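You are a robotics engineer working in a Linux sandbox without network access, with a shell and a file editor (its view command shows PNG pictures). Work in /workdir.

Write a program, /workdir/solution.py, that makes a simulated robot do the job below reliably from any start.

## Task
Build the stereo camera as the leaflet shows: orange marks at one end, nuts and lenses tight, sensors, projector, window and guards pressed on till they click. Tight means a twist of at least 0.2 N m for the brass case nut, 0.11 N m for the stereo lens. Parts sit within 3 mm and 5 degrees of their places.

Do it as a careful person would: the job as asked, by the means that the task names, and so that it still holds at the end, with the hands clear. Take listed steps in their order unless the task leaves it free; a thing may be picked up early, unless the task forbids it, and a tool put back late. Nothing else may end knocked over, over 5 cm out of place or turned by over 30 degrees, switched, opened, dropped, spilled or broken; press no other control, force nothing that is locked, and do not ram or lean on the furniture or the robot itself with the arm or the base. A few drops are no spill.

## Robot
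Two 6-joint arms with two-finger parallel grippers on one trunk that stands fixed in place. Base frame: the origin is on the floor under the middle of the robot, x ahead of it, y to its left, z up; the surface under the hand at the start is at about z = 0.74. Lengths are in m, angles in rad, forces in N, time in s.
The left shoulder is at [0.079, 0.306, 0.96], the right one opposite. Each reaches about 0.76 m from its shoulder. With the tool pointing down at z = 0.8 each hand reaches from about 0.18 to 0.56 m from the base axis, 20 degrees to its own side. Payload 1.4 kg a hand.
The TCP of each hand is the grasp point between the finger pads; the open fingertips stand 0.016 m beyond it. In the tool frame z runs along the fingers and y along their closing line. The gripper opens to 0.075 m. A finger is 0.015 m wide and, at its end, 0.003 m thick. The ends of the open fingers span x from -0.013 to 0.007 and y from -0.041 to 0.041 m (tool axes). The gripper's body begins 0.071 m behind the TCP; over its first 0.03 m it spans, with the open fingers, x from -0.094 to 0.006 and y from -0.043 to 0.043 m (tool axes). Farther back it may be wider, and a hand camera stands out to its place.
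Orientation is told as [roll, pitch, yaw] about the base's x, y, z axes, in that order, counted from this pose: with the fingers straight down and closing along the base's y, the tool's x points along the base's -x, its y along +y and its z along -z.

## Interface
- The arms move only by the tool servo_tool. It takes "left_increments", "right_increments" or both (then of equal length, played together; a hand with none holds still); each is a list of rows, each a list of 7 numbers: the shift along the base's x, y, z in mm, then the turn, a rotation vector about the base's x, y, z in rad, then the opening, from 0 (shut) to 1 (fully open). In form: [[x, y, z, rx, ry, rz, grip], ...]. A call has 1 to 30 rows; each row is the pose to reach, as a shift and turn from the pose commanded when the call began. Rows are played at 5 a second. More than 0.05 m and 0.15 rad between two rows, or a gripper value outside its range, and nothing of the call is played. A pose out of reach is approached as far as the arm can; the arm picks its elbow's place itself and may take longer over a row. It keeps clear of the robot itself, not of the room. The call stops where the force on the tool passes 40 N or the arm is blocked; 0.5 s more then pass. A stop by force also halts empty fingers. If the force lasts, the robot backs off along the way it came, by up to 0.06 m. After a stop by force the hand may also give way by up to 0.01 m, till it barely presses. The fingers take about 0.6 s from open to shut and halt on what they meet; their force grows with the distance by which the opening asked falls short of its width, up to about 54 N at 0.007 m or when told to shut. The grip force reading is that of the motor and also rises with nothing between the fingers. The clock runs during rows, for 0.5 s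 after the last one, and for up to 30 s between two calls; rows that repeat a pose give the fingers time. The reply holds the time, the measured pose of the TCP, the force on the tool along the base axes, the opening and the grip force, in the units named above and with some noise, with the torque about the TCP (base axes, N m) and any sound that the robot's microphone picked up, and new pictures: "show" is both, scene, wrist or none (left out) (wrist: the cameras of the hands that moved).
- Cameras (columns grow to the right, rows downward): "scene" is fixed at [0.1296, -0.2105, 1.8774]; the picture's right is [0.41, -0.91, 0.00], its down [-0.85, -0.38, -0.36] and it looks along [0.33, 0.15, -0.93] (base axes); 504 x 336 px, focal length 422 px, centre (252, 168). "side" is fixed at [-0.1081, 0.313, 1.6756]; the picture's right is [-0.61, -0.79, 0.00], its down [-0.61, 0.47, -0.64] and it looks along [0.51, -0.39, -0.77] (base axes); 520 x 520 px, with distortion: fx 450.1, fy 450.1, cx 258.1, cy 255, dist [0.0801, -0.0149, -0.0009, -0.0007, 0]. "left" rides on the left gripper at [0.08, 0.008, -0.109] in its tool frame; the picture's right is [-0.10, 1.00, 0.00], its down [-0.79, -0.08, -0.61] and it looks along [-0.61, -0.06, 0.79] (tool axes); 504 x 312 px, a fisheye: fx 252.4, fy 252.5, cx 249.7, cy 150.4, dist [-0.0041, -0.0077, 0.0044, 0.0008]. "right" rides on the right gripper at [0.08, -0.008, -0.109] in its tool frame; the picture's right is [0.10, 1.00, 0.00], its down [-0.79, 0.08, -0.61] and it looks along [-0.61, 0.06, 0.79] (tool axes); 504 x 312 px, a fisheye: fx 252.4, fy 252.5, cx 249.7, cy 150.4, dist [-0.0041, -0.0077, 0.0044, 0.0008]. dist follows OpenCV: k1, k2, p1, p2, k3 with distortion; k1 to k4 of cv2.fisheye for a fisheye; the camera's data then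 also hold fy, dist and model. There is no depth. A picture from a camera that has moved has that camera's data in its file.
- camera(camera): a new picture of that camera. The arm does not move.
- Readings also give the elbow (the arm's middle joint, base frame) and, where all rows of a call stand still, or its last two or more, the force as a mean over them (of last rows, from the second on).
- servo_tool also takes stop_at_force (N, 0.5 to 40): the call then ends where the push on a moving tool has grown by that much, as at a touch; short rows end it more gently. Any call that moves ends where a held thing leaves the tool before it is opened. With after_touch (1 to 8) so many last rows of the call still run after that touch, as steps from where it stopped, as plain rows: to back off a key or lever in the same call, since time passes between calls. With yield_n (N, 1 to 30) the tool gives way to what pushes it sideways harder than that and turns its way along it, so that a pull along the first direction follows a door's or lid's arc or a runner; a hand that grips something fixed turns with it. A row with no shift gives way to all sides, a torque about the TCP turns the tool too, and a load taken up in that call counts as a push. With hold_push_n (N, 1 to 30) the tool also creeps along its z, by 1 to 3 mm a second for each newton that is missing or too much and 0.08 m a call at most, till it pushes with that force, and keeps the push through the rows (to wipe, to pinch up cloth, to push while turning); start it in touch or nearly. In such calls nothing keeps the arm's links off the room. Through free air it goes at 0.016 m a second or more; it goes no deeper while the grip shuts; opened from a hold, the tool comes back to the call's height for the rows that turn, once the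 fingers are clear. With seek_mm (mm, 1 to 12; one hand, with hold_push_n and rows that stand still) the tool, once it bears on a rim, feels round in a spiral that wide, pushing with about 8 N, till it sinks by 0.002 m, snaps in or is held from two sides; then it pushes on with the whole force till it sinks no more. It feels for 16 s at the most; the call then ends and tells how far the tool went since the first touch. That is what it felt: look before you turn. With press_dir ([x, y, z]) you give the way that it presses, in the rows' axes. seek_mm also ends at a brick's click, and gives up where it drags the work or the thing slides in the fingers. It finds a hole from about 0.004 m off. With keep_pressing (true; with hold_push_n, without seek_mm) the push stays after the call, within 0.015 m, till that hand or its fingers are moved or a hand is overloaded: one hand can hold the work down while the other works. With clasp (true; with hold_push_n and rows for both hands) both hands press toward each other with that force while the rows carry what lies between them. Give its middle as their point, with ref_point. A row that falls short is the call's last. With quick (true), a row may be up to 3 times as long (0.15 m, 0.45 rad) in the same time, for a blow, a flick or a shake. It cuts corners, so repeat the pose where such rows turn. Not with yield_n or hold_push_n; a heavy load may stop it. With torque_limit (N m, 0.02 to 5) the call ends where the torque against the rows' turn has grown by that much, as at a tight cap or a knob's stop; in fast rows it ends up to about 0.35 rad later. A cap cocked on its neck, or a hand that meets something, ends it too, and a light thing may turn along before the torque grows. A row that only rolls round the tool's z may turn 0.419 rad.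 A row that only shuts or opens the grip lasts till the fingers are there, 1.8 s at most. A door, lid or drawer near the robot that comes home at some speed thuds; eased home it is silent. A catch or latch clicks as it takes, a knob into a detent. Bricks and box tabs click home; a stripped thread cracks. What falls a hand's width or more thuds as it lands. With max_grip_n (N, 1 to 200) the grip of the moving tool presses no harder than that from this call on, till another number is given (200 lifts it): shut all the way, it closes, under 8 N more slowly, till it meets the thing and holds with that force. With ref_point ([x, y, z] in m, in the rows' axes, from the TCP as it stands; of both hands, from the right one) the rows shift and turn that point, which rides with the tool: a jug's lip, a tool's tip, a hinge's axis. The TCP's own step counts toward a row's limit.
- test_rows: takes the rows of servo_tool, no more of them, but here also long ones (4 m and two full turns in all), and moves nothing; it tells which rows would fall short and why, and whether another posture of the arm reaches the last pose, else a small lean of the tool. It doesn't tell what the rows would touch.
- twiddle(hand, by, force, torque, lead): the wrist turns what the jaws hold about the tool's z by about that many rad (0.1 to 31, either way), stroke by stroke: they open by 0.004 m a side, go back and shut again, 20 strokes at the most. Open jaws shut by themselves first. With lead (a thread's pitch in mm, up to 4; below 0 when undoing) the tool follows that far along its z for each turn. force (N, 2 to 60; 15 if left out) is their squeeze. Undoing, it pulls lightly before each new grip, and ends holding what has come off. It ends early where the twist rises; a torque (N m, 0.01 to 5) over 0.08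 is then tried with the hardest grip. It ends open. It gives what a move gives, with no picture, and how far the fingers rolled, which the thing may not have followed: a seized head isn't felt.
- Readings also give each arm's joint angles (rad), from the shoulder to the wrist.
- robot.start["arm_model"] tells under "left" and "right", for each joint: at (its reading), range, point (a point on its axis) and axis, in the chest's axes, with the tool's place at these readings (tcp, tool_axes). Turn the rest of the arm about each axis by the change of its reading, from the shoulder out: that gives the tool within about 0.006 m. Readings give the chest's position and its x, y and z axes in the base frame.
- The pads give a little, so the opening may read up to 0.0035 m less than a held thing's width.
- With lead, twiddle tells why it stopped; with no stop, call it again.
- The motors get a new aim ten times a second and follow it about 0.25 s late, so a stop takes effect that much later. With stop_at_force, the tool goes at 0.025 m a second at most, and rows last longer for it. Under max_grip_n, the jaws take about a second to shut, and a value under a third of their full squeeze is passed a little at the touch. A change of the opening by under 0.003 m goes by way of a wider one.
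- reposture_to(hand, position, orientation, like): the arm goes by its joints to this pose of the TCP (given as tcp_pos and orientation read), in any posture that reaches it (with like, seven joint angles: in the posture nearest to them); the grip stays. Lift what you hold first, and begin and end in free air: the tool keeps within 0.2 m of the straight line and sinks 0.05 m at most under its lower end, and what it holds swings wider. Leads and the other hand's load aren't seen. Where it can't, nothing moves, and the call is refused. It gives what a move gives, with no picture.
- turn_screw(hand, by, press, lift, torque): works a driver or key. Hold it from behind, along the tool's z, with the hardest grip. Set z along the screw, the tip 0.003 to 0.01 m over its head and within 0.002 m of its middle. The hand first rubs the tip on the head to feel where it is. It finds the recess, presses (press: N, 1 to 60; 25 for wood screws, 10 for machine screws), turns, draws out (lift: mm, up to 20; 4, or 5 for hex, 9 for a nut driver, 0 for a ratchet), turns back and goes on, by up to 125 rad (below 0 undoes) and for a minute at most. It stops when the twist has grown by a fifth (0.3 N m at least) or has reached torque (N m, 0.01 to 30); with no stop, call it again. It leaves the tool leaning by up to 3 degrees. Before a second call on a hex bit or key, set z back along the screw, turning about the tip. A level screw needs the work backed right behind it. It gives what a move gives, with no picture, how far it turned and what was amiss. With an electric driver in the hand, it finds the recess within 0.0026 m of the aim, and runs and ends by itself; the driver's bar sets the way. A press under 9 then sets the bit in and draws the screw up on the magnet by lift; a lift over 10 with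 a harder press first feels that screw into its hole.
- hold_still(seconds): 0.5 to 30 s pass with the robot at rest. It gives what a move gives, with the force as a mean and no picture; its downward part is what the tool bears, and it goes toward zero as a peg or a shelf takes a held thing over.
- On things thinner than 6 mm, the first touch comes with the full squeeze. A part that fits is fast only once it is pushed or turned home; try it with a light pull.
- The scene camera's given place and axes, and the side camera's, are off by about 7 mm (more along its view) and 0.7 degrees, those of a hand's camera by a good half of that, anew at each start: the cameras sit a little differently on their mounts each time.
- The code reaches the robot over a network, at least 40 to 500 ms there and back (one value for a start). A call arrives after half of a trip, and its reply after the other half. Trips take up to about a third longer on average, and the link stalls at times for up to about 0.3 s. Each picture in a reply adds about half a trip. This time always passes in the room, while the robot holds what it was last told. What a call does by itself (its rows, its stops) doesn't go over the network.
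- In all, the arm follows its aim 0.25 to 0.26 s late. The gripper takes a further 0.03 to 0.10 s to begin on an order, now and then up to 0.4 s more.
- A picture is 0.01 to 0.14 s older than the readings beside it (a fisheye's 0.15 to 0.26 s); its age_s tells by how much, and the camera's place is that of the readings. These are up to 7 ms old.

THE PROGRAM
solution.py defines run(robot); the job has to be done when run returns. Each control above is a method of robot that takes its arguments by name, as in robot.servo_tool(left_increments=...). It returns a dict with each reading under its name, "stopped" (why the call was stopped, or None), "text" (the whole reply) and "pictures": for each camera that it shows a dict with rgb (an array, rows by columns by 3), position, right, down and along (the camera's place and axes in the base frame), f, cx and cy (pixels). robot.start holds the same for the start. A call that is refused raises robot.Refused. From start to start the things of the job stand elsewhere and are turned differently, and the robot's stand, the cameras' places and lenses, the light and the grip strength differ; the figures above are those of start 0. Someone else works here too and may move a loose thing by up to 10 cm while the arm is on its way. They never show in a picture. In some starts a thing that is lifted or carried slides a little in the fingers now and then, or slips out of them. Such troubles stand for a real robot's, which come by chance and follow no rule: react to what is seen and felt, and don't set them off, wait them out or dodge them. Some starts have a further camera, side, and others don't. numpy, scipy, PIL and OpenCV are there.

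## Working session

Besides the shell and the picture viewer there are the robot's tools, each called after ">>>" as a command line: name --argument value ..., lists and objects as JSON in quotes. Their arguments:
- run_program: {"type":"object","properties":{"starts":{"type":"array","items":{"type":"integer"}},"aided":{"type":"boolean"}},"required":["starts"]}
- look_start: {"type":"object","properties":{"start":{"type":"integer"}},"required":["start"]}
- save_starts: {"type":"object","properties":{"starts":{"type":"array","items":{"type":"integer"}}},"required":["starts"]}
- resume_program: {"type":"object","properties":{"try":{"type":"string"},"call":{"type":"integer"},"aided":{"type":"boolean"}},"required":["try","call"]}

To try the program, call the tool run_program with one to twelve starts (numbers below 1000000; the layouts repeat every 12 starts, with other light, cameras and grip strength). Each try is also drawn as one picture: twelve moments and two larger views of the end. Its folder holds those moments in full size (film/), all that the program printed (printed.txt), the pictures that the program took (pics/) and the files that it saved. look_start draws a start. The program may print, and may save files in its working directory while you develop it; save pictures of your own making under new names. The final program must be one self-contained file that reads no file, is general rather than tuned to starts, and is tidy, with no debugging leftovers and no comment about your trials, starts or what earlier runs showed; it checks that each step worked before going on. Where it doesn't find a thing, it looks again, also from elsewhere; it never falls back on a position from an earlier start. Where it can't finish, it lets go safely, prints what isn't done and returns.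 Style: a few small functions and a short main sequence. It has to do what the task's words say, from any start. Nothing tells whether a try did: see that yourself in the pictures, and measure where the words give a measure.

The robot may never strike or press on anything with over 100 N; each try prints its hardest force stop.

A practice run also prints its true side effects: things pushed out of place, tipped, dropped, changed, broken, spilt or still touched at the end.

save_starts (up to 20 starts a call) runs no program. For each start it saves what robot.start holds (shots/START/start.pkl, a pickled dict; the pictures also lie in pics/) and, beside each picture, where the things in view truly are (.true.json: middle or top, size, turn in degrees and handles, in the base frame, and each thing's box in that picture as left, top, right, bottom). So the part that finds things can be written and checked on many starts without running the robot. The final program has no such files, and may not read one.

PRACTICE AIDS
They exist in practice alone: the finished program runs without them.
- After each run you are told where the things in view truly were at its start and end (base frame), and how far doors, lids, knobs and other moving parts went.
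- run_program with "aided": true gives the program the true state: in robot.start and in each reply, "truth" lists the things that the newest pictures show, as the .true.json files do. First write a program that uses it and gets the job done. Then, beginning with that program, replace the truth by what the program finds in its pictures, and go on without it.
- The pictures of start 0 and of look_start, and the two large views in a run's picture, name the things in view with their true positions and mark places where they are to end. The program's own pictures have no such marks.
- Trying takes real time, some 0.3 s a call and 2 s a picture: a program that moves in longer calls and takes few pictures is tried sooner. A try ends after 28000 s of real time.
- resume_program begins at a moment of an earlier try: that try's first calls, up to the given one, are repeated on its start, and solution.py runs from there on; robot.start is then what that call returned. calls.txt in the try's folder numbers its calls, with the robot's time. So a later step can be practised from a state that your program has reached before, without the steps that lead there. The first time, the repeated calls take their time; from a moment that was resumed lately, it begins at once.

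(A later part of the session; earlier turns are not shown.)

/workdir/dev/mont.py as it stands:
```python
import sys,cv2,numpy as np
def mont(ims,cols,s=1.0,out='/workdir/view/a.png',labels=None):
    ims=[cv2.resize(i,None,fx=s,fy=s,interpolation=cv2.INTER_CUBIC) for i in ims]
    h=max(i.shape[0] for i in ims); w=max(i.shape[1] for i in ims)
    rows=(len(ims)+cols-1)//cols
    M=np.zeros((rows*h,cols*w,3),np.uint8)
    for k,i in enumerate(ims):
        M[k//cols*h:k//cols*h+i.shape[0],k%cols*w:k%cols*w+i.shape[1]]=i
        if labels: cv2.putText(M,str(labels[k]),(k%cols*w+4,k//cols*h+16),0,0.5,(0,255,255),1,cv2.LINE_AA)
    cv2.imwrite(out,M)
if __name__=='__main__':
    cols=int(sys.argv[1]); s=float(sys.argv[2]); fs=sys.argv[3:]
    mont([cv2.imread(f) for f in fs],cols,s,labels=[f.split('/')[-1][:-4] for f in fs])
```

```bash
cd /workdir; cat dev/src/e_arm.py dev/src/e_find.py
```

```text
# ---------------------------------------------------------------- moving an arm

STIFFNESS = np.array([80, 80, 80, 10, 10, 10])  # of the joints, N m per rad
FRICTION = np.array([3, 8, 8, 8, 5, 5]) * MM  # how far each joint may rest off its command, rad
WEIGHTS = {"shell": 3.0, "board": 0.5}


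def read_pose(reply, hand):
    R = Rotation.from_euler("xyz", reply[hand + "_orientation"]).as_matrix()
    return pose(R @ TOOL_DOWN, reply[hand + "_tcp_pos"])


def read_joints(reply, hand):
    fine = backward(hand, read_pose(reply, hand))
    coarse = np.delete(reply[hand + "_joint angles"], 2)
    return fine if np.abs(fine - coarse).max() < 0.01 else coarse


def camera_pose(data):
    U, _, V = np.linalg.svd(np.array([data["right"], data["down"], data["along"]], float).T)
    return pose(U @ V, data["position"])


def difference(A, B):
    """The shift and turn, in the base's axes, that lead from pose A to pose B."""
    return np.r_[B[:3, 3] - A[:3, 3], rotation_vector(B[:3, :3] @ A[:3, :3].T)]


def stepped(T, step):
    return pose(rotation(step[3:]) @ T[:3, :3], T[:3, 3] + step[:3])


def straight(A, B, shift=0.03, turn=0.12):
    """Poses from just after A to B, no farther apart than the given shift and turn."""
    step = difference(A, B)
    count = math.ceil(max(np.linalg.norm(step[:3]) / shift, np.linalg.norm(step[3:]) / turn, 1))
    return [stepped(A, step * k / count) for k in range(1, count + 1)]


def downward(point, force):
    """A downward force at a point, as force and moment about the base's origin."""
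    return np.r_[-force * UP, np.cross(point, -force * UP)]


def stance_of(hand, T):
    """A tool pose as x, y, z, yaw and tilt."""
    reach = bearing(hand, T[:3, 3])
    yaw = reach + wrapped(math.atan2(-T[0, 1], T[1, 1]) - reach)
    return np.r_[T[:3, 3], yaw, math.atan2(T[0, 2] * math.cos(yaw) + T[1, 2] * math.sin(yaw), -T[2, 2])]


def pose_of(stance):
    return tool_pose(stance[..., :3], stance[..., 3], stance[..., 4])


class Arm(Linkage):
    """An arm with its hand camera. Poses are true ones unless they are called commands."""

    def __init__(self, robot, belief, hand):
        super().__init__(belief, hand, read_joints(robot.start, hand))
        self.robot, self.opening, self.held, self.held_width = robot, FULL_OPENING, None, 0.0
        self.adrift = self.calibrated = self.clicked = False
        self.command = read_pose(robot.start, hand)
        self.take(robot.start)
        mount = inverse(self.reading) @ camera_pose(robot.start["pictures"][hand])
        self.camera = Thing(belief, "camera", self, mount, spread([2.5, 2.5, 5], 5))
        self.fingers = Thing(belief, "fingers", self, np.eye(4), spread(0, 0))

    def take(self, reply):
        hand, self.reply = self.hand, reply
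        self.reading, self.width = read_pose(reply, hand), reply[hand + "_gripper_width"]
        joints = read_joints(reply, hand)
        self.lag = backward(hand, self.command) - joints
        self.read(joints, self.lag - np.clip(self.lag, -FRICTION, FRICTION))

    def command_for(self, T, push=0.0, torque=0.0):
        """The command that holds the tool and its load at T, pushing down and twisting about the vertical."""
        joints, load = self.joints_for(T), downward(apply(T, PAD), push) + np.r_[0, 0, 0, torque * UP]
        if self.held:
            load -= downward((T @ self.held.local)[:3, 3], WEIGHTS.get(self.held.kind, 0.25))
        return forward(self.hand, joints + load @ forward(self.hand, joints)[1] / STIFFNESS)[0]

    def play(self, commands, look=False, **options):
        """Plays commands, kept within the joints' ranges, and goes no further after a stop."""
        rows = [self.command]
        for command in commands:
            command = forward(self.hand, np.clip(backward(self.hand, command), JOINT_LOW, JOINT_HIGH))[0]
            rows += straight(rows[-1], command, 0.045, 0.42 if options.get("quick") else 0.14)
        for first in range(1, len(rows), 30):
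            steps = [difference(self.command, row) * [1000, 1000, 1000, 1, 1, 1] for row in rows[first:first + 30]]
            reply = self.robot.servo_tool(
                **{self.hand + "_increments": [[*step.tolist(), self.opening / FULL_OPENING] for step in steps]},
                show="wrist" if look and first + 30 >= len(rows) else "none", **options)
            cut_short = bool(reply["stopped"]) or "out of reach" in reply["text"]
            self.command = read_pose(reply, self.hand) if cut_short else rows[first:first + 30][-1]
            self.take(reply)
            self.adrift |= cut_short
            self.clicked |= "snap" in (reply.get("heard") or "")
            if self.held and self.width < self.held_width - 5 * MM:
                kind, self.held = self.held.kind, None
                raise Slipped(f"the {kind} slipped out of the fingers")
            if cut_short:
                break

    def find_command(self):
        """After a stop the command is known only roughly. Shaken free of friction, the arm shows where it is."""
        joints = backward(self.hand, self.command)
        self.play([forward(self.hand, joints + size * FRICTION)[0] for size in np.repeat([2, -1.5, 1, -0.5, 0], 2)])
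        self.command, self.adrift = self.command_for(self.pose), False

    def follow(self, poses, rest=0, push=0.0, **options):
        commands = [self.command_for(T, push) for T in poses]
        self.play(commands + commands[-1:] * rest, **options)

    def glide(self, T, speed=0.1, rest=0, push=0.0, **options):
        goal = self.command_for(T, push)
        self.play(straight(self.command, goal, speed / 5) + [goal] * rest, **options)

    def nudge(self, step, speed=0.05, rest=1, **options):
        """Changes the command by a step, so that how far the soft joints lag behind it doesn't matter."""
        goal = stepped(self.command, step)
        self.play(straight(self.command, goal, speed / 5) + [goal] * rest, **options)

    def settle(self, goal, tolerance, tries=4, points=PAD[None]):
        """Edges up to a pose until these points of the tool are, sideways, within the tolerance of their places."""
        for _ in range(tries):
            misses = apply(goal(), points) - apply(self.pose, points)
            if np.abs(misses * [1, 1, 0.3]).max() < tolerance:
                break
            self.nudge(np.r_[misses.mean(0) * [0.7, 0.7, 0.3], difference(self.pose, goal())[3:] * [0.3, 0.3, 0.6]])

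    def hold(self, thing, taking, leaving):
        """The jaws have closed on a thing and squared it up. By its symmetry, it counts as held in the leaving way."""
        pad = upright(PAD)
        slide = untwist(inverse(self.pose @ pad) @ thing.pose @ taking @ pad) * [1, 0, 1, 0, 1, 0]
        local = pad @ twist(slide) @ inverse(leaving @ pad)
        thing.put(self, local, spread([1, 0.2, 1], [8, 25, 8], inverse(local) @ pad))
        self.held, self.held_width = thing, self.width

    def set_opening(self, opening, rest=1, **options):
        self.opening = float(np.clip(opening, 0, FULL_OPENING))
        self.play([self.command] * rest, **options)

    def picture(self):
        shots = self.reply.get("pictures") or {}
        data = shots[self.hand] if self.hand in shots else self.robot.camera(camera=self.hand)["pictures"][self.hand]
        return Picture(data, self.camera)

    def calibrate_camera(self):
        """Finds how the camera sits on its mount from where the open fingers show."""
        picture, rows = self.picture(), self.belief.relative_rows(self.fingers, self.camera)
        match = Match(picture, lambda T: finger_edges(picture, self.width, T), inverse(self.camera.local),
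                      2 * rows @ self.belief.covariance @ rows.T)
        self.calibrated = match.score > 0.7
        if self.calibrated:
            believe(match, self.fingers, spread(0.1, 1))


# ---------------------------------------------------------------- finding things anew

WORK_AREA = np.array([[0.16, -0.66], [0.82, 0.66]])
RESTINGS = [(kind, upright([0, 0, 0], yaw)) for kind in MODELS if kind not in LONG_KINDS
            for yaw in np.radians([0, 22, 45, 67] if kind == "sensor" else [0])]
LEAST_QUALITY = {"plate": 0.4, "shell": 0.5, "board": 0.5, "sensor": 0.75, "projector": 0.65, "spacer": 0.42, "nut": 0.5,
                 "window": 0.75, "lens": 0.78, "guard": 0.55}
Sighting = collections.namedtuple("Sighting", "quality kind pose")


def correlate(image, template):
    return cv2.matchTemplate(image.astype(np.float32), template.astype(np.float32), cv2.TM_CCORR)


def explained(seen, valid, drawn, least_shown):
    """For each place of a drawing on an image, which share of the image's difference from the table it explains."""
    weight = (drawn ** 2).sum(-1)
    around = cv2.dilate((weight > 0).astype(np.uint8), np.ones((9, 9)))
    drawn = cv2.GaussianBlur(drawn, (0, 0), 0.8)
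    shown = correlate(valid, (drawn ** 2).sum(-1))
    agreement = np.maximum(correlate(seen, drawn), 0)
    gain = np.clip(agreement / (np.abs(shown) + 1), 0.8, 1.25)
    share = gain * (2 * agreement - gain * shown) / (correlate((seen ** 2).sum(-1), around) + 0.02 * weight.sum() + 1)
    return np.where(correlate(valid, weight) > least_shown * weight.sum(), share, -1)


class TableView:
    """A picture as its difference from the bare table, with the light evened out."""

    def __init__(self, picture):
        self.picture, self.camera, self.valid = picture, picture.camera.pose, picture.hidden == 0
        rows, columns = picture.hidden.shape
        self.rays = picture.rays(np.stack(np.meshgrid(np.arange(columns), np.arange(rows)), -1)) @ self.camera[:3, :3].T
        spots = self.spots(self.rays, 0)
        self.near = ((spots > WORK_AREA[0]) & (spots < WORK_AREA[1])).all(-1) & (self.rays[..., 2] < -0.55) & self.valid
        rgb = cv2.GaussianBlur(picture.rgb.astype(np.float32), (0, 0), 0.6) + 1
        table = np.median(rgb[self.near], axis=0) if self.near.any() else np.array(TABLE_GREY)
        for tolerance, blur in ((0.3, 30), (0.2, 15), (0.12, 10)):
            alike = (np.abs(rgb / table - 1).max(-1, keepdims=True) < tolerance) * np.ones(3, np.float32)
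            table = (cv2.GaussianBlur(rgb * alike, (0, 0), blur) + 0.01 * table) / (cv2.GaussianBlur(alike, (0, 0), blur) + 0.01)
        self.seen = (np.minimum(rgb / table, 1.35) - 1) * TABLE_GREY * self.valid[..., None]

    def spots(self, rays, height):
        """Where rays meet the level plane at this height over the table."""
        return self.camera[:2, 3] + rays[..., :2] * (TABLE_Z + height - self.camera[2, 3]) / np.minimum(rays[..., 2:], -1e-6)

    def pixels(self, T, points):
        return self.picture.project(apply(inverse(self.camera) @ T, points))

    def share_shown(self, model, T):
        pixels = self.pixels(T, model.outline)
        x, y = pixels[self.picture.shows(pixels)].round().astype(int).T
        return (self.near & self.valid)[y, x].sum() / len(pixels)

    def leave_out(self, model, T):
        mask = np.zeros(self.valid.shape, np.uint8)
        cv2.fillConvexPoly(mask, cv2.convexHull(self.pixels(T, model.outline).round().astype(np.int32)), 1)
        self.valid &= cv2.dilate(mask, np.ones((5, 5))) == 0
        self.seen[~self.valid] = 0

    def fit_small(self, kind, resting, pixel, reach):
        """The best place near a pixel for a small thing, which rests as given over the table's origin."""
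        model = MODELS[kind]
        middle = apply(resting, UP * model.height / 2)
        T = shifted(resting, np.r_[self.spots(self.rays[pixel[::-1]], middle[2]) - middle[:2], TABLE_Z])
        outline = self.pixels(T, model.outline)
        (x0, y0), (x1, y1) = (outline.min(0) - 4).astype(int), (outline.max(0) + 6).astype(int)
        rays = self.picture.rays(np.stack(np.meshgrid(np.arange(x0, x1), np.arange(y0, y1)), -1)) @ self.camera[:3, :3].T
        drawn = model.cast(apply(inverse(T), self.camera[:3, 3]), rays.reshape(-1, 3) @ T[:3, :3])[3] - TABLE_GREY
        crop = np.float32([[1, 0, reach - x0], [0, 1, reach - y0]]), (x1 - x0 + 2 * reach, y1 - y0 + 2 * reach)
        seen, valid = (cv2.warpAffine(image.astype(np.float32), *crop) for image in (self.seen, self.valid))
        shares = explained(seen, valid, drawn.reshape(rays.shape), 0.85)
        y, x = np.array(np.unravel_index(shares.argmax(), shares.shape)) - reach
        moved = self.spots(self.picture.rays([pixel, np.add(pixel, [x, y])]) @ self.camera[:3, :3].T, middle[2])
        return Sighting(shares.max(), kind, shifted(T, np.r_[moved[1] - moved[0], 0]))

    def small_sightings(self):
        """For each spot that stands out from its surroundings, the small thing that fits there best."""
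        strength = np.linalg.norm(self.seen, axis=2).astype(np.float32)
        size = 0.01 * self.picture.focal[0] / (self.camera[2, 3] - TABLE_Z)
        spot = cv2.GaussianBlur(strength, (0, 0), 0.6 * size) - cv2.GaussianBlur(strength, (0, 0), 1.8 * size)
        peaks = (spot == cv2.dilate(spot, np.ones((int(2 * size) | 1,) * 2))) & (spot > 5) & self.near & self.valid
        return [max((self.fit_small(*resting, (x, y), int(1.5 * size)) for resting in RESTINGS), key=lambda s: s.quality)
                for y, x in np.argwhere(peaks)]

    def long_sighting(self, kind, step=0.004):
        """The best place and turn for a long thing, sought in the picture as seen from straight above."""
        model, spots = MODELS[kind], self.spots(self.rays[self.near], 0)
        half = int(model.radius / step) + 5
        grid = np.stack(np.meshgrid(*map(np.arange, spots.min(0) - half * step, spots.max(0) + half * step, [step] * 2), indexing="ij"), -1)
        top = upright(UP * (TABLE_Z + model.heights[model.half[:, 0] > 0.1, 1].max()))
        pixels = self.pixels(top, np.dstack([grid, np.zeros(grid.shape[:2])])).astype(np.float32)
        valid = cv2.remap((self.near & self.valid).astype(np.float32), pixels, None, cv2.INTER_NEAREST)
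        seen = cv2.remap(self.seen.astype(np.float32), pixels, None, cv2.INTER_LINEAR) * valid[..., None]
        rays = np.stack(np.meshgrid(*[np.arange(-half, half + 1) * step] * 2, [-5], indexing="ij"), -1).reshape(-1, 3)
        drawn = (model.cast(5 * UP, rays)[3] - TABLE_GREY).reshape(2 * half + 1, -1, 3)
        sightings = []
        for yaw in range(0, 360, 6):
            turned = cv2.warpAffine(drawn, cv2.getRotationMatrix2D((half, half), yaw, 1), drawn.shape[:2])
            shares = explained(seen, valid, turned, 0.75)
            place = grid[half:, half:][np.unravel_index(shares.argmax(), shares.shape)]
            sightings.append(Sighting(shares.max(), kind, upright([*place, TABLE_Z], math.radians(yaw))))
        return max(sightings, key=lambda sighting: sighting.quality)

    def shows_mark(self, model, T):
        """Whether the orange mark is seen where it should be, which tells the thing's two ends apart."""
        mark = (model.colour == ORANGE).all(1).argmax()
        pixels = self.pixels(T, [[model.middle[mark, 0], y * MM, model.heights[mark, 1]] for y in range(-16, 17, 4)])
        x, y = pixels[self.picture.shows(pixels)].round().astype(int).T
        return (self.seen[y, x, 0] - self.seen[y, x, 2] > 80).sum() > 3

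    def confirm(self, sighting):
        """The match of the sighted thing's edges, or None where the picture doesn't bear the sighting out."""
        model, long = MODELS[sighting.kind], sighting.kind in LONG_KINDS
        if sighting.quality < LEAST_QUALITY[sighting.kind]:
            return None
        match = Match(self.picture, lambda at: visible_edges(self.picture, model, at, []), inverse(self.camera) @ sighting.pose,
                      spread([6, 6, 10], 40) if long else spread(2, [30, 30, 100]))
        return match if match.score > 0.72 and (not long or self.shows_mark(model, self.camera @ match.T)) else None
```

```bash
cd /workdir; cat dev/src/f_plan.py dev/src/g_cell.py
```

```text
# ---------------------------------------------------------------- choosing grips

TILTS = np.radians([8, 15, 22, 29, 36, 43])
ANY_WAY = range(0, 360, 10)
HOVER = 0.058  # clears every part that stands on the table, and every seat's studs
Carry = collections.namedtuple("Carry", "merit thing arm grip taking leaving")


class Grip:
    """Where a thing is held: at x along it, by this width, with the fingertips so high over its foot (mm, degrees)."""

    def __init__(self, x, width, tips, yaws):
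        self.x, self.width, self.tips, self.yaws = x * MM, width * MM, tips * MM, np.radians(yaws)

    def tool(self, yaw, tilt):
        """Tool poses in the thing's frame."""
        T = tool_pose([self.x, 0, self.tips], yaw, tilt)
        rise = (FINGER[4, 0] - PAD[0]) * np.sin(tilt) + (FINGER[4, 2] - PAD[2]) * np.cos(tilt)
        return shifted(T, np.multiply.outer(rise, UP) - T[..., :3, :3] @ PAD)


GRIPS = {
    "board": [Grip(e * SINK_X, 15.6 if yaw % 180 else 28, 5, [yaw]) for e in ENDS for yaw in (0, 90, 180, 270)],
    "shell": [Grip(x, 56, 9, [yaw]) for x in (-30, 0, 30) for yaw in (0, 180)],
    "sensor": [Grip(0, 28, 3.5, [0, 90, 180, 270])],
    "projector": [Grip(0, 29, 6, ANY_WAY)],
    "spacer": [Grip(0, 14, 6, ANY_WAY)],
    "nut": [Grip(0, 24, 3.5, ANY_WAY)],
    "window": [Grip(0, 28, 7, ANY_WAY)],
    "lens": [Grip(0, 29.6, 15, ANY_WAY)],
    "guard": [Grip(0, 42, 22, ANY_WAY)],
}
TRUNK = Model(box(0, 0, 135, 420, 90, 260, BLACK), box(0, 0, 110, 110, -700, 700, BLACK))


def hand_points(opening):
    """Points over the surface of the fingers, the gripper's body and the camera, in the tool frame."""
    depths = np.array([16, 10, 4, -4, -14, -28, -45, -60]) * MM
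    thickness = np.interp(-depths, np.array([-16, -5.4, 10.7, 32.8, 58]) * MM, np.array([2.6, 4.7, 7.5, 16.5, 29]) * MM)
    finger = [[x, y, z] for z, thick in zip(depths, thickness) for x in np.linspace(z - 20 * MM, 6.7 * MM, 4)
              for y in (0, thick)]
    body = list(itertools.product([-0.094, -0.044, 0.01], [-0.045, 0, 0.045], [-0.071, -0.11, -0.15]))
    camera = list(itertools.product([0.05, 0.08, 0.104], [-0.028, 0, 0.028], [-0.085, -0.11, -0.135]))
    return np.vstack([*on_both_fingers(np.array(finger), opening), body, camera])


def carried(points, T):
    return points @ np.swapaxes(T[..., :3, :3], -1, -2) + T[..., None, :3, 3]


def clearance(points, T, things):
    """For one or many poses, how near the points that ride on them come to the things and to the robot's trunk."""
    world = carried(points, T)
    room = np.full(world.shape[:-1], 0.05)
    for model, place in [(TRUNK, upright(UP * TABLE_Z))] + [(thing.model, thing.pose) for thing in things]:
        local = (world - place[:3, 3]) @ place[:3, :3]
        near = (np.abs(local[..., :2]) < model.extent + 0.02).all(-1) & (local[..., 2] < model.height + 0.02)
        room[near] = np.minimum(room[near], model.distance(local[near]))
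    return room.min(-1)


def roomy_opening(T, width, things):
    """An opening with as much play round this width as the neighbours leave room for."""
    openings = width + np.array([16, 13, 10, 7, 4]) * MM
    return next((o for o in openings if clearance(hand_points(o), T, things) > 3 * MM), openings[-1])


def ease(arm, T, bend=0.5):
    """How well the arm reaches poses: 1 or more at ease, below 0 not at all."""
    joints = arm.joints_for(T)
    spare = np.minimum(joints - JOINT_LOW, JOINT_HIGH - joints).min(-1) - 0.005
    return np.minimum(spare / 0.15, (joints[..., 2] - bend) / 0.5)


def merit(arm, T, opening, things):
    """How good poses are to pick or place at, and to come down to from above."""
    value = np.minimum(np.minimum(ease(arm, T), 2 * ease(arm, shifted(T, UP * HOVER), 0.4)), 1)
    good = value > 0
    if good.any():
        room = clearance(hand_points(opening), T[good], things)
        value[good] = np.minimum(value[good], np.minimum(room / (3 * MM), 0.8 + room / 0.075))
    joints = arm.joints_for(T)
    return value - 0.1 * (joints[..., 4] - math.pi / 2) ** 2 - 0.03 * joints[..., 5] ** 2


class Holds:
    """All the ways to hold a thing: by either arm, with each grip, at each tilt."""

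    def __init__(self, arms, thing, obstacles):
        self.thing, self.obstacles = thing, obstacles
        self.ways = list(itertools.product(arms, GRIPS[thing.kind], TILTS))
        self.first, self.taking = self.rate(thing.pose[None], 10 * MM, obstacles)

    def rate(self, places, play, obstacles, swing=0.0):
        """For each way and each place of the thing, the best merit and the tool's pose on the thing that has it."""
        values, tools = [], []
        for arm, grip, tilt in self.ways:
            turned = grip.tool(grip.yaws, tilt)
            value = merit(arm, places[:, None] @ turned, grip.width + play, obstacles)
            for turn in (-swing, swing) if swing else ():
                value = np.minimum(value, 2 * ease(arm, shifted(places[:, None] @ grip.tool(grip.yaws + turn, tilt), UP * 0.02)))
            values.append(value.max(1) - 0.3 * (tilt - 0.35) ** 2 - 4 * abs(grip.x) * (self.thing.kind == "shell"))
            tools.append(turned[value.argmax(1)])
        return np.array(values), np.array(tools)

    def carry_to(self, target, swing=0.0):
        """The best way to take the thing to the target and turn it there by the swing either way."""
        last, leaving = self.rate(target[None], 3 * MM, self.obstacles, swing)
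        value = np.minimum(self.first, last)[:, 0]
        best = np.argmax(value + 0.2 * np.maximum(self.first, last)[:, 0])
        return Carry(value[best], self.thing, *self.ways[best][:2], self.taking[best, 0], leaving[best, 0])

    def stopover(self, places, target, swing):
        """Of the places, the best one to set the thing down and take it anew, with the merit of that."""
        last = self.rate(target[None], 3 * MM, self.obstacles, swing)[0]
        for obstacles in ([], self.obstacles):
            between = self.rate(places, 12 * MM, obstacles)[0]
            there, onward = np.minimum(self.first, between).max(0), np.minimum(between, last).max(0)
            value = np.minimum(there, onward)
            order = np.argsort(-value - 0.2 * np.maximum(there, onward) - 0.1 * between.max(0))[:60]
            places = places[order]
        return value[order[0]], places[0]


def widest_stroke(arms, thing, obstacles):
    """The arm, tilt and range of yaws that turn a round thing farthest in one stroke."""
    grip, strokes = GRIPS[thing.kind][0], []
    for arm, tilt in itertools.product(arms, TILTS):
        yaws = bearing(arm.hand, thing.position) + np.radians(np.arange(-110, 111, 5))
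        tools = shifted(grip.tool(yaws, tilt), thing.position)
        good = (ease(arm, tools) > 0.4) & (clearance(hand_points(grip.width + 9 * MM), tools, obstacles) > 2.5 * MM)
        runs = [yaws[list(run)] for usable, run in itertools.groupby(range(len(yaws)), good.__getitem__) if usable]
        runs = [run[max(0, len(run) - 34) // 2:][:34] for run in runs if len(run) > 4]
        strokes += [(np.ptp(run) - 0.6 * abs(tilt - 0.3), arm, tilt, run[-1], run[0]) for run in runs]
    if not strokes:
        raise Trouble(f"there is no room to turn the {thing.kind}")
    return max(strokes, key=lambda stroke: stroke[0])[1:]


# ---------------------------------------------------------------- the two arms at the table

COUNTS = {"plate": 1, "board": 1, "sensor": 2, "projector": 1, "spacer": 2, "shell": 1, "nut": 2, "lens": 2, "window": 1, "guard": 2}
# Stances of the left hand from which its camera sees its half of the table; the right hand's are mirrored.
VIEWS = np.array([
    [0.45, 0.06, 0.94, -0.3, 0.1], [0.35, 0.14, 0.93, -0.3, -0.15], [0.32, 0.35, 0.95, 0.0, -0.2], [0.45, 0.30, 0.95, 0.0, 0.0],
    [0.50, 0.16, 0.95, -0.4, 0.2], [0.55, 0.30, 0.95, 0.0, 0.35], [0.50, 0.40, 0.95, 1.2, 0.15], [0.50, 0.20, 0.92, 1.2, -0.15],
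    [0.50, 0.20, 0.95, -1.2, 0.15], [0.45, 0.40, 0.95, -1.2, -0.3], [0.30, 0.18, 0.92, -0.2, -0.35], [0.45, 0.10, 0.95, 1.2, -0.3]])
PLATE_VIEWS = np.array([[-0.06, 0.06, 0.19, -0.2, 0.1], [-0.12, 0.1, 0.15, -0.6, 0.3], [-0.03, 0.03, 0.12, -0.2, 0.4]])  # from the plate
PARKED = np.array([0.26, 0.42, 0.92, 0.5, 0.1])
LEAFLET_GAP, LEAFLET_LEAN = 0.115, 0.4  # the leaflet leans back from at least this far behind the plate


def mirrored(arm, stance):
    return pose_of(stance * np.array([1, SIDE[arm.hand], 1, SIDE[arm.hand], 1]))


def paced(stances, speed):
    """Tool poses along a line of stances, a row apart, gently started and stopped."""
    stances = np.array(stances)
    steps = np.diff(stances, axis=0)
    rows = np.maximum(np.linalg.norm(steps[:, :3], axis=1) * 5 / speed, np.linalg.norm(steps[:, 3:], axis=1) * 1.8 / speed)
    marks = np.r_[0, np.cumsum(rows + 1e-6)]
    count = np.arange(1, math.ceil(marks[-1]) + 3)
    pace = np.minimum(1, 0.35 * np.minimum(count, count[::-1]))
    times = np.cumsum(pace) / pace.sum() * marks[-1]
    return pose_of(np.stack([np.interp(times, marks, column) for column in stances.T], -1))


def raised(arm, stance, level):
    """The stance at this height or its own, tilted or drawn in toward the shoulder as far as that takes."""
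    stance = np.r_[stance[:2], max(stance[2], level), stance[3:]]
    inward = np.r_[shoulder(arm.hand)[:2] - stance[:2], 0, 0, 0]
    tries = stance + np.vstack([np.outer(np.arange(0, 0.5, 0.05), np.eye(5)[4]), np.outer(np.arange(0, 0.3, 0.01), inward)])
    return tries[np.argmax(ease(arm, pose_of(tries), 0.4) > 0)]


class Cell:
    """The arms, the things on the table and what is believed about them."""

    def __init__(self, robot):
        self.belief, self.things, self.picture, self.table_spots = Belief(), [], None, []
        self.arms = [Arm(robot, self.belief, hand) for hand in SIDE]

    def the(self, kind):
        return next((thing for thing in self.things if thing.kind == kind), None)

    def loose(self, kind):
        return [thing for thing in self.things if thing.kind == kind and thing.parent is None]

    def others(self, *left_out):
        return [thing for thing in self.things if thing not in left_out]

    def forget(self, thing):
        if thing in self.things:
            self.things.remove(thing)
            self.belief.remove(thing)

    def admit(self, kind, match):
        seen = match.picture.camera.pose @ match.T
        place = upright([*seen[:2, 3], TABLE_Z], yaw_of(seen))
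        thing = Thing(self.belief, kind, None, place, on_table(50, 300, place))
        self.things = sorted(self.things + [thing], key=lambda t: -t.model.radius)
        believe(match, thing)
        self.table_spots.append(apply(thing.pose, thing.model.outline)[:, :2])
        return thing

    def look(self, arm, reach=0.25):
        """Updates the belief from the hand camera. Returns for each thing in view whether it was found."""
        self.picture, found = arm.picture(), {}
        self.picture.hide_fingers(arm.width)
        near = [thing for thing in self.things if np.linalg.norm(thing.position - arm.camera.position) < reach + thing.model.radius]
        for _ in range(2):
            for thing in near:
                if not found.get(thing):
                    found[thing] = recognise(self.picture, thing, self.things)
            standing = [found[thing] for thing in near if thing is not arm.held and found[thing] is not None]
            if any(standing) or not standing:
                break
            arm.doubt()
        return found

    def scan_long(self, arm):
        """Looks, and also takes in long things that lie in new places."""
        found = self.look(arm, 0.56)
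        for kind in LONG_KINDS:
            known = self.the(kind)
            if known is None or known.parent is None and found.get(known) is False:
                view = TableView(self.picture)
                match = view.confirm(view.long_sighting(kind))
                if match and known and kind == "plate":
                    believe(match, known)
                    found = self.look(arm, 0.56)
                elif match:
                    self.forget(known)
                    found[self.admit(kind, match)] = True
        return found

    def scan(self, arm):
        """The same for all things; small ones that have gone are forgotten."""
        found, view, taken = self.scan_long(arm), TableView(self.picture), []
        loose = [thing for thing in self.things if thing.parent is None and thing.kind not in LONG_KINDS]
        for thing in self.others(*loose):
            if thing.parent is not None or thing.kind == "plate" or found.get(thing):
                view.leave_out(thing.model, thing.pose)
        gone = {thing for thing in loose if found.get(thing) is False and view.share_shown(thing.model, thing.pose) == 1}
        for sighting in sorted(view.small_sightings(), key=lambda s: -s.quality):
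            place = sighting.pose[:3, 3]
            match = all(np.linalg.norm(place - other) > 0.022 for other in taken) and view.confirm(sighting)
            if match:
                taken.append(place)
                there = {thing for thing in loose if np.linalg.norm(thing.position - place) < 0.022}
                same = {thing for thing in there if thing.kind == sighting.kind and found.get(thing) is not False}
                gone |= there - same
                if not same:
                    found[self.admit(sighting.kind, match)] = True
        for thing in gone:
            self.forget(thing)
        return found

    def survey(self, enough, scan):
        """Goes over the table with both hand cameras, a few views at a time, until enough is found."""
        for first, arm in itertools.product(range(0, len(VIEWS), 4), self.arms):
            for view in VIEWS[first:first + 4]:
                if enough():
                    return
                self.view_from(arm, mirrored(arm, view), scan)

    def view_from(self, arm, goal, scan):
        arm.opening = FULL_OPENING
        self.visit(arm, goal)
        if not arm.calibrated:
            arm.calibrate_camera()
        scan(arm)

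    def get_bearings(self):
        """Finds the plate, learns on it where the two hands truly are, and then finds the parts."""
        for arm in sorted(self.arms, key=lambda arm: -SIDE[arm.hand] * arm.pose[1, 3]):
            arm.calibrate_camera()
            self.park(arm)
        self.survey(lambda: self.the("plate"), self.scan_long)
        if not self.the("plate"):
            raise Trouble("the base plate isn't to be seen")
        for arm, view in itertools.product(self.arms, PLATE_VIEWS):
            stance = stance_of(arm.hand, shifted(mirrored(arm, view), self.the("plate").position))
            self.view_from(arm, pose_of(raised(arm, stance, 0)), self.scan_long)
        self.survey(lambda: all(len(self.loose(kind)) >= count for kind, count in COUNTS.items()), self.scan)

    def far_limit(self, heights):
        """How far ahead of the robot something may be at these heights without nearing the leaflet."""
        plate = self.the("plate")
        return (plate.position[0] if plate else 1) + LEAFLET_GAP + LEAFLET_LEAN * (heights - TABLE_Z)

    def free_places(self, thing):
        """Poses to set a thing down in: within the part of the table that bore things, and clear of them."""
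        spots, extent = np.vstack(self.table_spots), thing.model.extent
        yaws = np.radians(range(0, 360, 15) if thing.kind in LONG_KINDS else [0, 30, 60] if thing.kind == "sensor" else [0])
        places = np.array([upright([x, y, TABLE_Z], yaw) for x, y, yaw in itertools.product(
            *map(np.arange, spots.min(0), spots.max(0), [0.02] * 2), yaws)])
        corners, sides = carried(np.c_[CORNERS * extent, np.zeros(4)], places), ConvexHull(spots).equations
        places = places[(corners[..., :2] @ sides[:, :2].T + sides[:, 2] < 0.015).all((1, 2))
                        & (corners[..., 0] < self.far_limit(TABLE_Z)).all(1)]
        return places[clearance(thing.model.footprint, places, self.others(thing)) > 0.015]

    def route(self, arm, goal):
        """Stances that lead to a pose by the lowest way that is clear, going across only in front of the leaflet."""
        start, end = stance_of(arm.hand, arm.pose), stance_of(arm.hand, goal)
        load = apply(arm.held.local, arm.held.model.outline) if arm.held else FINGER[4:5]
        points, obstacles, routes = np.vstack([hand_points(arm.opening), load]), self.others(arm.held), []
        both = pose_of(np.array([start, end]))
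        hanging = carried(load, both) - both[:, None, :3, 3]
        drop, sweep = -hanging[..., 2].min(), np.linalg.norm(hanging[..., :2], axis=2).max()
        needed = min(0.015, 0.8 * clearance(points, both, obstacles).min())
        for level in np.arange(TABLE_Z + HOVER + drop, 1.0, 0.015):
            over = [raised(arm, stance, level) for stance in (start, end)]
            front = [np.r_[min(stance[0], self.far_limit(stance[2] - drop) - sweep), stance[1:]] for stance in over]
            stances = [start, over[0], *front, over[1], end]
            poses = paced(stances, 0.04)
            routes.append((min(clearance(points, poses, obstacles).min() - needed, ease(arm, poses, 0.35).min() / 20, 0), stances))
            if routes[-1][0] == 0:
                break
        return max(routes, key=lambda route: route[0])[1]

    def travel(self, arm, goal, **options):
        for _ in range(3):
            if arm.adrift:
                arm.nudge(np.r_[UP * 0.04, 0, 0, 0], speed=0.1)
                arm.find_command()
            arm.follow([*paced(self.route(arm, goal), 0.12 if arm.held else 0.18)[:-1], goal], **options)
            if not arm.adrift and np.linalg.norm(arm.pose[:3, 3] - goal[:3, 3]) < 0.03:
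                return
            arm.adrift = True
        raise Trouble(f"the {arm.hand} arm doesn't get where it should")

    def park(self, arm):
        if np.linalg.norm(arm.pose[:3, 3] - mirrored(arm, PARKED)[:3, 3]) > 0.04:
            self.travel(arm, mirrored(arm, PARKED), rest=1)

    def visit(self, arm, goal):
        """Brings the hand to rest at a pose for a picture, with the other arm out of its way."""
        for other in self.arms:
            if other is not arm:
                self.park(other)
        self.travel(arm, goal, rest=3, look=True)
```

```bash
cd /workdir; cat dev/src/h_job.py dev/mock.py dev/core.py dev/sub.py
```

```text
# ---------------------------------------------------------------- picking up and setting down

def pick_up(cell, carry):
    """Takes a loose thing from the table and lifts it."""
    _, thing, arm, grip, taking, _ = carry

    def over(up):
        return shifted(thing.pose @ taking, UP * up)

    planned, top = thing.pose, thing.model.height - grip.tips
    arm.opening = grip.width + 16 * MM
    cell.visit(arm, over(HOVER))
    if not cell.scan(arm).get(thing) or thing not in cell.things:
        cell.forget(thing)
        raise Moved(f"the {thing.kind} is no longer where it lay")
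    if np.linalg.norm(thing.position - planned[:3, 3]) > 0.02 or clearance(hand_points(grip.width + 5 * MM), over(0), cell.others(thing)) < 0:
        raise Moved(f"the {thing.kind} doesn't lie as it seemed to")
    arm.opening = min(FULL_OPENING, roomy_opening(over(0), grip.width, cell.others(thing)))
    arm.glide(over(top + 0.012), rest=3, look=True)
    if cell.look(arm).get(thing) is False:
        cell.forget(thing)
        raise Moved(f"the {thing.kind} is no longer where it lay")
    arm.settle(lambda: over(top + 0.006), 1.5 * MM)
    arm.nudge(difference(arm.pose, over(0.005)))
    arm.nudge(difference(arm.pose, over(0)), rest=3, look=True)
    cell.look(arm)
    arm.settle(lambda: over(0), 2 * MM, 2)
    arm.set_opening(0, 3, max_grip_n=200)
    if abs(arm.width + MM - grip.width) > 3 * MM:
        arm.set_opening(grip.width + 16 * MM, 2)
        cell.forget(thing)
        raise Trouble(f"the fingers didn't close on the {thing.kind}")
    arm.hold(thing, taking, carry.leaving)
    arm.glide(shifted(arm.pose, UP * 0.04), speed=0.07, rest=3, look=True)
    cell.look(arm)


def let_go(cell, arm, base):
    """Opens round the held thing, which then rests on the base (None for the table), and lifts the hand clear."""
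    thing, opening = arm.held, roomy_opening(arm.pose, arm.held_width + MM, cell.others(arm.held))
    arm.held = None
    arm.glide(arm.pose, rest=1)
    thing.hand_to(base)
    thing.loosen(spread(1, 15))
    arm.set_opening(opening, 3)
    arm.glide(shifted(arm.pose, UP * 0.05), rest=3, look=True)


def set_down(cell, arm, place):
    """Puts the held thing on the table."""
    thing = arm.held

    def over(up):
        return shifted(place, UP * up) @ inverse(thing.local)

    cell.visit(arm, over(HOVER))
    cell.scan(arm)
    if clearance(thing.model.footprint, place, cell.others(thing)) < 5 * MM:
        raise Moved("something lies where the part was to be set down")
    arm.glide(over(0.015), rest=3, look=True)
    cell.look(arm)
    arm.glide(over(0), speed=0.04, push=2.5, rest=3)
    rested = upright([*thing.position[:2], TABLE_Z], yaw_of(thing.pose))
    let_go(cell, arm, None)
    thing.put(None, rested, on_table(3, 30, rested))
    if cell.look(arm).get(thing) is False:
        cell.forget(thing)


def put_aside(cell, arm):
    """Sets the held thing down at a near free place."""
    for _ in range(3):
        places = cell.free_places(arm.held)
        tools = places @ inverse(arm.held.local)
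        value = merit(arm, tools, arm.held_width + 12 * MM, cell.others(arm.held)) - np.linalg.norm(tools[:, :3, 3] - arm.pose[:3, 3], axis=1)
        with contextlib.suppress(Moved):
            return set_down(cell, arm, places[value.argmax()])
    raise Trouble("there is no place to set the part down")


def fetch(cell, kind, seat):
    """Gets a part of this kind into a hand that can take it to the seat, by way of a stop on the table if need be."""
    swing = max(seat.step.turns)
    for _ in range(8):
        cell.survey(lambda: cell.loose(kind), cell.scan)
        if not cell.loose(kind):
            raise Trouble(f"no {kind} is to be seen")
        options = [Holds(cell.arms, thing, cell.others(thing)) for thing in cell.loose(kind)]
        carry, holds = max(((holds.carry_to(seat.pose, swing), holds) for holds in options), key=lambda pair: pair[0].merit)
        value, place = holds.stopover(cell.free_places(carry.thing), seat.pose, swing) if carry.merit < 0.3 else (-9, None)
        direct = carry.merit + 0.15 > value
        if max(value, carry.merit) < -0.15:
            cell.forget(carry.thing)
            continue
        try:
            if direct:
                pick_up(cell, carry)
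                return carry.arm
            carry = holds.carry_to(place)
            pick_up(cell, carry)
            set_down(cell, carry.arm, place)
        except Moved:
            if carry.arm.held:
                put_aside(cell, carry.arm)
    raise Trouble(f"the {kind} can't be picked up")


# ---------------------------------------------------------------- fitting a part

# A part's seat lies at x and z on its base; the part goes in from `entry` above it (mm). Pushes are in N, torques in N m.
Step = collections.namedtuple("Step", "kind base x z entry turns clicks torque", defaults=([0], False, None))
WIGGLE, SWEEP = [0, 0.12, -0.12, 0.12, 0], np.arange(-0.85, 0.9, 0.14)
STEPS = [
    Step("board", "plate", 0, 17.3, 42.7),
    *[Step("sensor", "board", e * LENS_X, 1.7, 5.6, [0, 0.05, -0.05, 0.05, 0], True) for e in ENDS],
    Step("projector", "board", 0, 1.7, 5.6, SWEEP, True),
    *[Step("spacer", "plate", e * STUD_X, 19.3, 40.7, WIGGLE) for e in ENDS],
    Step("shell", "plate", 0, 14.3, 20),
    *[Step("nut", "plate", e * STUD_X, 44.5, 15.5, WIGGLE, torque=0.2) for e in ENDS],
    *[Step("lens", "shell", e * LENS_X, 32.6, 5.4, WIGGLE, torque=0.11) for e in ENDS],
    Step("window", "shell", 0, 25.7, 4.8, WIGGLE, True),
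    *[Step("guard", "shell", e * LENS_X, 30.5, 41, WIGGLE, True) for e in ENDS],
]
THREAD_LENGTH = {"nut": 5.3 * MM, "lens": 2.6 * MM}
AIM_OFFSETS = np.array([[0, 0], [0, 0], [0, 0], [1, 0], [-1, 0], [0, 1], [0, -1], [0, 0], [1, 1], [-1, -1], [1, -1], [-1, 1]]) * MM


class Seat:
    """The place of one step's part on what is built so far."""

    def __init__(self, cell, step):
        self.step, self.base, self.entry = step, cell.the(step.base), step.entry * MM
        self.local = upright([step.x * MM, 0, step.z * MM])
        self.holes = np.array([[e * STUD_X * MM, 0, 0] for e in ENDS]) * (step.kind in LONG_KINDS)

    @property
    def pose(self):
        return self.base.pose @ self.local

    def offsets(self, thing):
        """How far the thing's holes are from their places."""
        return apply(inverse(self.pose) @ thing.pose, self.holes) - self.holes

    def height(self, thing):
        return self.offsets(thing)[:, 2].max()

    def tool(self, thing, up, turn=0.0, aside=(0, 0)):
        """Where the hand holds the thing this high over the seat."""
        return self.pose @ upright([*aside, up], turn) @ inverse(thing.local)


def try_entry(cell, arm, seat, turns, aside):
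    """Lines the held part up just over the seat, lands it lightly, and twists it there. Returns whether it sank in."""
    thing, entry = arm.held, seat.entry
    arm.glide(seat.tool(thing, entry + 0.008, turns[0], aside))
    arm.glide(seat.tool(thing, entry + 0.003, turns[0], aside), rest=3, look=True)
    cell.look(arm)
    arm.settle(lambda: seat.tool(thing, entry + 0.004, turns[0], aside), 0.6 * MM if len(turns) > 1 else MM, 7, apply(thing.local, seat.holes))
    start = seat.offsets(thing)[:, 2].mean()
    bias = difference(arm.command_for(seat.tool(thing, start, turns[0], aside)), arm.command) * [1, 1, 0, 1, 1, 1]

    def command(up, turn, push):
        return stepped(arm.command_for(seat.tool(thing, up, turn, aside), push), bias)

    path = [command(up, turns[0], 0) for up in np.linspace(start, entry - MM, 4)[1:]] + [command(entry - MM, turns[0], push) for push in (1, 2, 3)]
    for turn in [*turns[1:], None]:
        arm.play(path + path[-1:] * 2, look=True)
        cell.look(arm)
        if seat.height(thing) < entry - 1.8 * MM or arm.clicked or turn is None:
            break
        bias[:2] += 0.6 * (apply(seat.pose, [*aside, 0]) - thing.position)[:2]
        path = straight(arm.command, command(entry - MM, turn, 2.5), 1, 0.06)
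    return seat.height(thing) < entry - 1.8 * MM or arm.clicked


def push_home(cell, arm, seat):
    """Slides the entered part down and presses it, harder and harder if it is to click. Returns whether it is down."""
    thing, step = arm.held, seat.step
    turn = yaw_of(inverse(seat.pose) @ thing.pose) if step.kind not in ("sensor", *LONG_KINDS) else 0
    rest = THREAD_LENGTH.get(step.kind, 0)
    if seat.height(thing) > rest + 0.006:
        arm.glide(seat.tool(thing, rest + 0.002, turn), speed=0.03)
    for push in (5, 8, 12, 16, 20) if step.clicks else (2.5, 5):
        arm.glide(seat.tool(thing, rest, turn), speed=0.04, push=push, rest=3, look=True)
        cell.look(arm)
        down = seat.height(thing) < rest + 2.2 * MM
        if arm.clicked or down and not step.clicks:
            break
    arm.glide(seat.tool(thing, max(rest, seat.height(thing)), turn), speed=0.06, push=2, rest=1)
    return down or arm.clicked


def insert(cell, arm, seat):
    """Brings the held part onto its seat and leaves it there."""
    thing, turns = arm.held, list(seat.step.turns)
    cell.visit(arm, seat.tool(thing, HOVER if seat.entry > 0.016 else 0.04, turns[0]))
    cell.look(arm)
    arm.clicked = False
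    for aside in AIM_OFFSETS:
        if try_entry(cell, arm, seat, turns, aside) and push_home(cell, arm, seat):
            return let_go(cell, arm, seat.base)
        turns.reverse()
    raise Trouble(f"the {thing.kind} doesn't go onto its seat")


def tighten(cell, thing, seat):
    """Screws a nut or lens down, stroke by stroke, until it resists with well over its torque."""
    arm, tilt, first, last = widest_stroke(cell.arms, thing, cell.others(thing))
    grip, torques = GRIPS[thing.kind][0], []

    def at(yaw):
        return shifted(grip.tool(yaw, tilt), thing.position)

    arm.opening = grip.width + 9 * MM
    cell.visit(arm, shifted(at(first), UP * 0.04))
    cell.look(arm)
    arm.glide(at(first), rest=3, look=True)
    for stroke in range(math.ceil(60 / (first - last))):
        cell.look(arm)
        arm.settle(lambda: at(first), 3 * MM, 2)
        arm.set_opening(0, 1, max_grip_n=50 if thing.kind == "nut" else 35)
        if abs(arm.width + MM - grip.width) > 4 * MM:
            raise Trouble(f"the fingers didn't close on the {thing.kind}")
        felt = []
        for yaws in np.array_split(np.linspace(first, last, 1 + math.ceil((first - last) / 0.135))[1:], 2):
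            arm.follow(map(at, yaws), push=3 if stroke < 2 else 1.5, rest=2)
            felt.append(arm.reply[arm.hand + "_wrist_torque"][2])
        torques.append(max(felt))
        arm.glide(arm.pose)
        arm.opening = grip.width + 9 * MM
        thing.loosen(spread([0.3, 0.3, 1], 3))
        if stroke and min(torques[-2:]) > min(*torques, 0.12) + seat.step.torque + 0.05:
            arm.set_opening(arm.opening, 2, max_grip_n=200)
            return arm.glide(shifted(arm.pose, UP * 0.05), rest=3, look=True)
        back = np.linspace(last, first, 1 + math.ceil((first - last) / 0.27))[1:]
        arm.play([arm.command] + [arm.command_for(at(yaw)) for yaw in [*back, first, first, first]], quick=True, look=True, max_grip_n=200)
    raise Trouble(f"the {thing.kind} doesn't get tight")


def is_seated(cell, arm, thing, seat, spare=0.0):
    """Whether the part is seen on its seat; the hand looks from other sides if it isn't seen at first."""
    stance = stance_of(arm.hand, arm.pose)
    for change in ([0, 0, 0.03, 0.5, 0], [0, 0, 0.03, -0.5, 0], None):
        if cell.look(arm).get(thing):
            offsets = seat.offsets(thing)
            return np.abs(offsets[:, :2]).max() < 3 * MM and offsets[:, 2].max() < spare + 2.5 * MM
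        if change:
            cell.visit(arm, pose_of(raised(arm, stance + change, 0)))
    return False


def fit(cell, step):
    """Carries out one step of the leaflet, trying anew after a mishap."""
    seat = Seat(cell, step)
    for tries_left in range(4, -1, -1):
        try:
            arm = fetch(cell, step.kind, seat)
            thing = arm.held
            insert(cell, arm, seat)
            if not is_seated(cell, arm, thing, seat, THREAD_LENGTH.get(step.kind, 0)):
                raise Trouble(f"the {step.kind} doesn't sit on its seat")
            if step.torque:
                tighten(cell, thing, seat)
            return
        except Trouble:
            free_hands(cell)
            if not tries_left:
                raise


def free_hands(cell):
    for arm in cell.arms:
        if arm.held:
            with contextlib.suppress(Slipped):
                put_aside(cell, arm)
        for thing in cell.things[:]:
            if thing.parent is arm:
                cell.forget(thing)


def run(robot):
    cell, steps = Cell(robot), list(STEPS)
    try:
        cell.get_bearings()
        while steps:
            fit(cell, steps[0])
            steps.pop(0)
    except (Trouble, robot.Refused) as trouble:
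        print(f"Stopped, as {trouble}. Not fitted: {', '.join(step.kind for step in steps)}.")
    for arm in cell.arms:
        cell.park(arm)
exec(open('/workdir/dev/core.py').read())
import time,os
STIFFNESS=STIFFNESS*1e4
def layout(s):
    f=f'/workdir/dev/layout{s}.pkl'
    if not os.path.exists(f):
        T={}
        for e in load(f'016_start{36+s}'):
            for t in e[2].get('truth',[]):
                if t['name'].split()[-1] in MODELS: T[t['name'],round(t['centre'][0],2),round(t['centre'][1],2)]=t
        pickle.dump(list(T.values()),open(f,'wb'))
    return pickle.load(open(f,'rb'))
class Mock:
    class Refused(Exception): pass
    def __init__(s,n):
        s.start=pickle.load(open(f'/workdir/shots/{n}/start.pkl','rb'));s.T={h:read_pose(s.start,h) for h in SIDE};s.clock=0;s.calls=0;s.w=0;s.mz=0;s.worst=(9,);s.pics=0
    def servo_tool(s,show='none',quick=False,**k):
        h='left' if 'left_increments' in k else 'right';rows=np.array(k[h+'_increments']);assert 1<=len(rows)<=30
        d=np.diff(np.vstack([np.zeros(7),rows]),axis=0);m=3 if quick else 1
        assert np.linalg.norm(d[:,:3],axis=1).max()<=50*m and np.linalg.norm(d[:,3:6],axis=1).max()<=.15*m+.01,d
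        Ts=np.array([stepped(s.T[h],r[:6]*[MM,MM,MM,1,1,1]) for r in rows]);T=s.T[h]=Ts[-1];s.clock+=len(rows)/5+1;s.calls+=1;s.pics+=show!='none'
        arm=s.cell.arms[h=='right'];w=rows[-1,6]*.075
        if w==0: w=s.w
        c=clearance(hand_points(w),Ts,s.cell.others(arm.held,s.target)).min()
        if c<s.worst[0]: s.worst=(round(c*1000,1)/1000,s.target and s.target.kind,sys._getframe(3).f_code.co_name)
        return {'stopped':None,'text':'',h+'_tcp_pos':T[:3,3],h+'_orientation':Rotation.from_matrix(T[:3,:3]@TOOL_DOWN).as_euler('xyz'),h+'_gripper_width':w,h+'_joint angles':np.insert(backward(h,T),2,0),h+'_wrist_torque':[0,0,s.mz]}
Cell.look=Cell.scan=Cell.scan_long=lambda self,arm,reach=0:{t:True for t in self.things}
Arm.calibrate_camera=lambda self:None
_init=Cell.__init__
def init(self,robot):
    _init(self,robot);robot.cell=self;robot.target=None
    for t in robot.layout:
        T=truthT(t);T[2,3]=TABLE_Z;T[:2,3]+=robot.jitter(t);th=Thing(self.belief,t['name'].split()[-1],None,T,spread(0,0));self.things.append(th);self.table_spots.append(apply(T,th.model.outline)[:,:2])
Cell.__init__=init
_pick=pick_up
def pick_up(cell,c):
    R.w=c.grip.width-MM;R.target=c.thing;print(f' {c.thing.kind[:3]}:{c.arm.hand[0]}{c.merit:.1f}',end='',flush=True);_pick(cell,c)
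_sd=set_down
def set_down(cell,arm,place): print(f'>({place[0,3]:.2f},{place[1,3]:.2f},{np.degrees(yaw_of(place)):.0f})',end='');_sd(cell,arm,place)
_te=try_entry
def try_entry(cell,arm,seat,turns,aside): _te(cell,arm,seat,turns,aside);arm.nudge(np.r_[-UP*.002,0,0,0]);return True
_ti=tighten
def tighten(cell,thing,seat):
    w=widest_stroke(cell.arms,thing,cell.others(thing));print(f'[{w[0].hand[0]}{np.degrees(w[2]-w[3]):.0f}]',end='');R.mz=.6;_ti(cell,thing,seat)
_so=Holds.stopover
def stopover(s,places,*a): v,p=_so(s,places,*a);print(f' <{len(places)} src{s.first.max():.1f} v{v:.2f}>',end='');return v,p
Holds.stopover=stopover
_fh=free_hands
def free_hands(cell): print(' TROUBLE',sys.exc_info()[1],end='');_fh(cell)
for n in map(int,sys.argv[1:]):
    R=Mock(n%12);R.layout=layout(n%12);rng=np.random.default_rng(n);t0=time.time()
    R.jitter=lambda t:0
    print(n,len(R.layout),end='');run(R);print('\n    clock',round(R.clock),'calls',R.calls,'pics',R.pics,'cpu',round(time.time()-t0),'worst',R.worst)
import glob
for _f in sorted(glob.glob('/workdir/dev/src/[a-y]_*.py')): exec(compile(open(_f).read(),_f,'exec'))
import pickle,sys
sys.path.insert(0,'/workdir/dev')
from mont import mont
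np.set_printoptions(precision=2,suppress=True,linewidth=200)
def draw(pic,ms,s=2):
    im=cv2.resize(pic.rgb[...,::-1].copy(),None,fx=s,fy=s,interpolation=cv2.INTER_CUBIC)
    for m in ms:
        if not hasattr(m,'pixels'): continue
        for u,g in zip(m.pixels,m.agrees): cv2.circle(im,tuple(((u+.5)*s*16-8).round().astype(int)),12,(0,255,0) if g else (0,0,255),-1,cv2.LINE_AA,4)
    c,_=cv2.findContours(cv2.resize(pic.hidden,None,fx=s,fy=s),cv2.RETR_LIST,cv2.CHAIN_APPROX_NONE);cv2.drawContours(im,c,-1,(255,128,0),1)
    return im
def Tof(o,h): return pose(Rotation.from_euler('xyz',o[h+'_orientation']).as_matrix()@TOOL_DOWN,o[h+'_tcp_pos'])
def camT(p):
    U,_,V=np.linalg.svd(np.array([p['right'],p['down'],p['along']],float).T);return pose(U@V,p['position'])
def truthT(t): return upright([*t['centre'][:2],t['foot_top_z'][0]],math.radians(t['yaw']))
class LazyPic(dict):
    def __missing__(s,k):
        if k=='rgb': return cv2.imread(s['file'])[...,::-1].copy()
        raise KeyError(k)
def load(run):
    run=glob.glob(f'/workdir/runs/{run}*')[0]; L=pickle.load(open(run+'/log.pkl','rb'))
    for cam in ('left','right','scene','side'):
        fs=sorted(glob.glob(f'{run}/pics/*_{cam}.png'),key=lambda f:int(f.split('/')[-1].split('_')[0]))
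        es=[e[2]['pictures'] for e in L if cam in (e[2].get('pictures') or {})]
        if len(fs)!=len(es): print('count differs',cam,len(fs),len(es))
        for p,f in zip(es[::-1],fs[::-1]): p[cam]=LazyPic(p[cam],file=f)
    return L
def sub(f,pairs):
    f=f if '/' in f else '/workdir/dev/src/'+f
    s=open(f).read()
    for a,b in pairs:
        assert s.count(a)>=1,(f,a)
        s=s.replace(a,b)
    open(f,'w').write(s)
```

```bash
cd /workdir; ls runs | tail -30; ls runs/013_start1 runs/013_start1/film; python - <<'E'
import cv2
for f in __import__('glob').glob('runs/013_start1/film/*')[:3]: print(f,cv2.imread(f).shape)
E
df -h . | tail -1; du -sh runs; nproc; free -g
```

```text
002_start7
003_start0
005_start2
006_start26
007_start26
008_start7
009_start1
010_start1
010_start6
011_start1
012_start1
013_start1
014_start1
015_start1
016_start36
016_start37
016_start38
016_start39
016_start40
016_start41
016_start42
016_start43
016_start44
016_start45
016_start46
016_start47
runs/013_start1:
calls.txt
film
film.png
log.pkl
pics
printed.txt
solution.py

runs/013_start1/film:
00_0s.png
01_39s.png
02_62s.png
03_97s.png
04_122s.png
05_177s.png
06_227s.png
07_314s.png
08_387s.png
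09_533s.png
10_631s.png
11_708s.png
runs/013_start1/film/05_177s.png (400, 640, 3)
runs/013_start1/film/11_708s.png (400, 640, 3)
runs/013_start1/film/04_122s.png (400, 640, 3)
/dev/vda        252G  2.0G   80G   3% /
453M	runs
2
               total        used        free      shared  buff/cache   available
Mem:               3           0           3           0           0           3
Swap:              0           0           0
```

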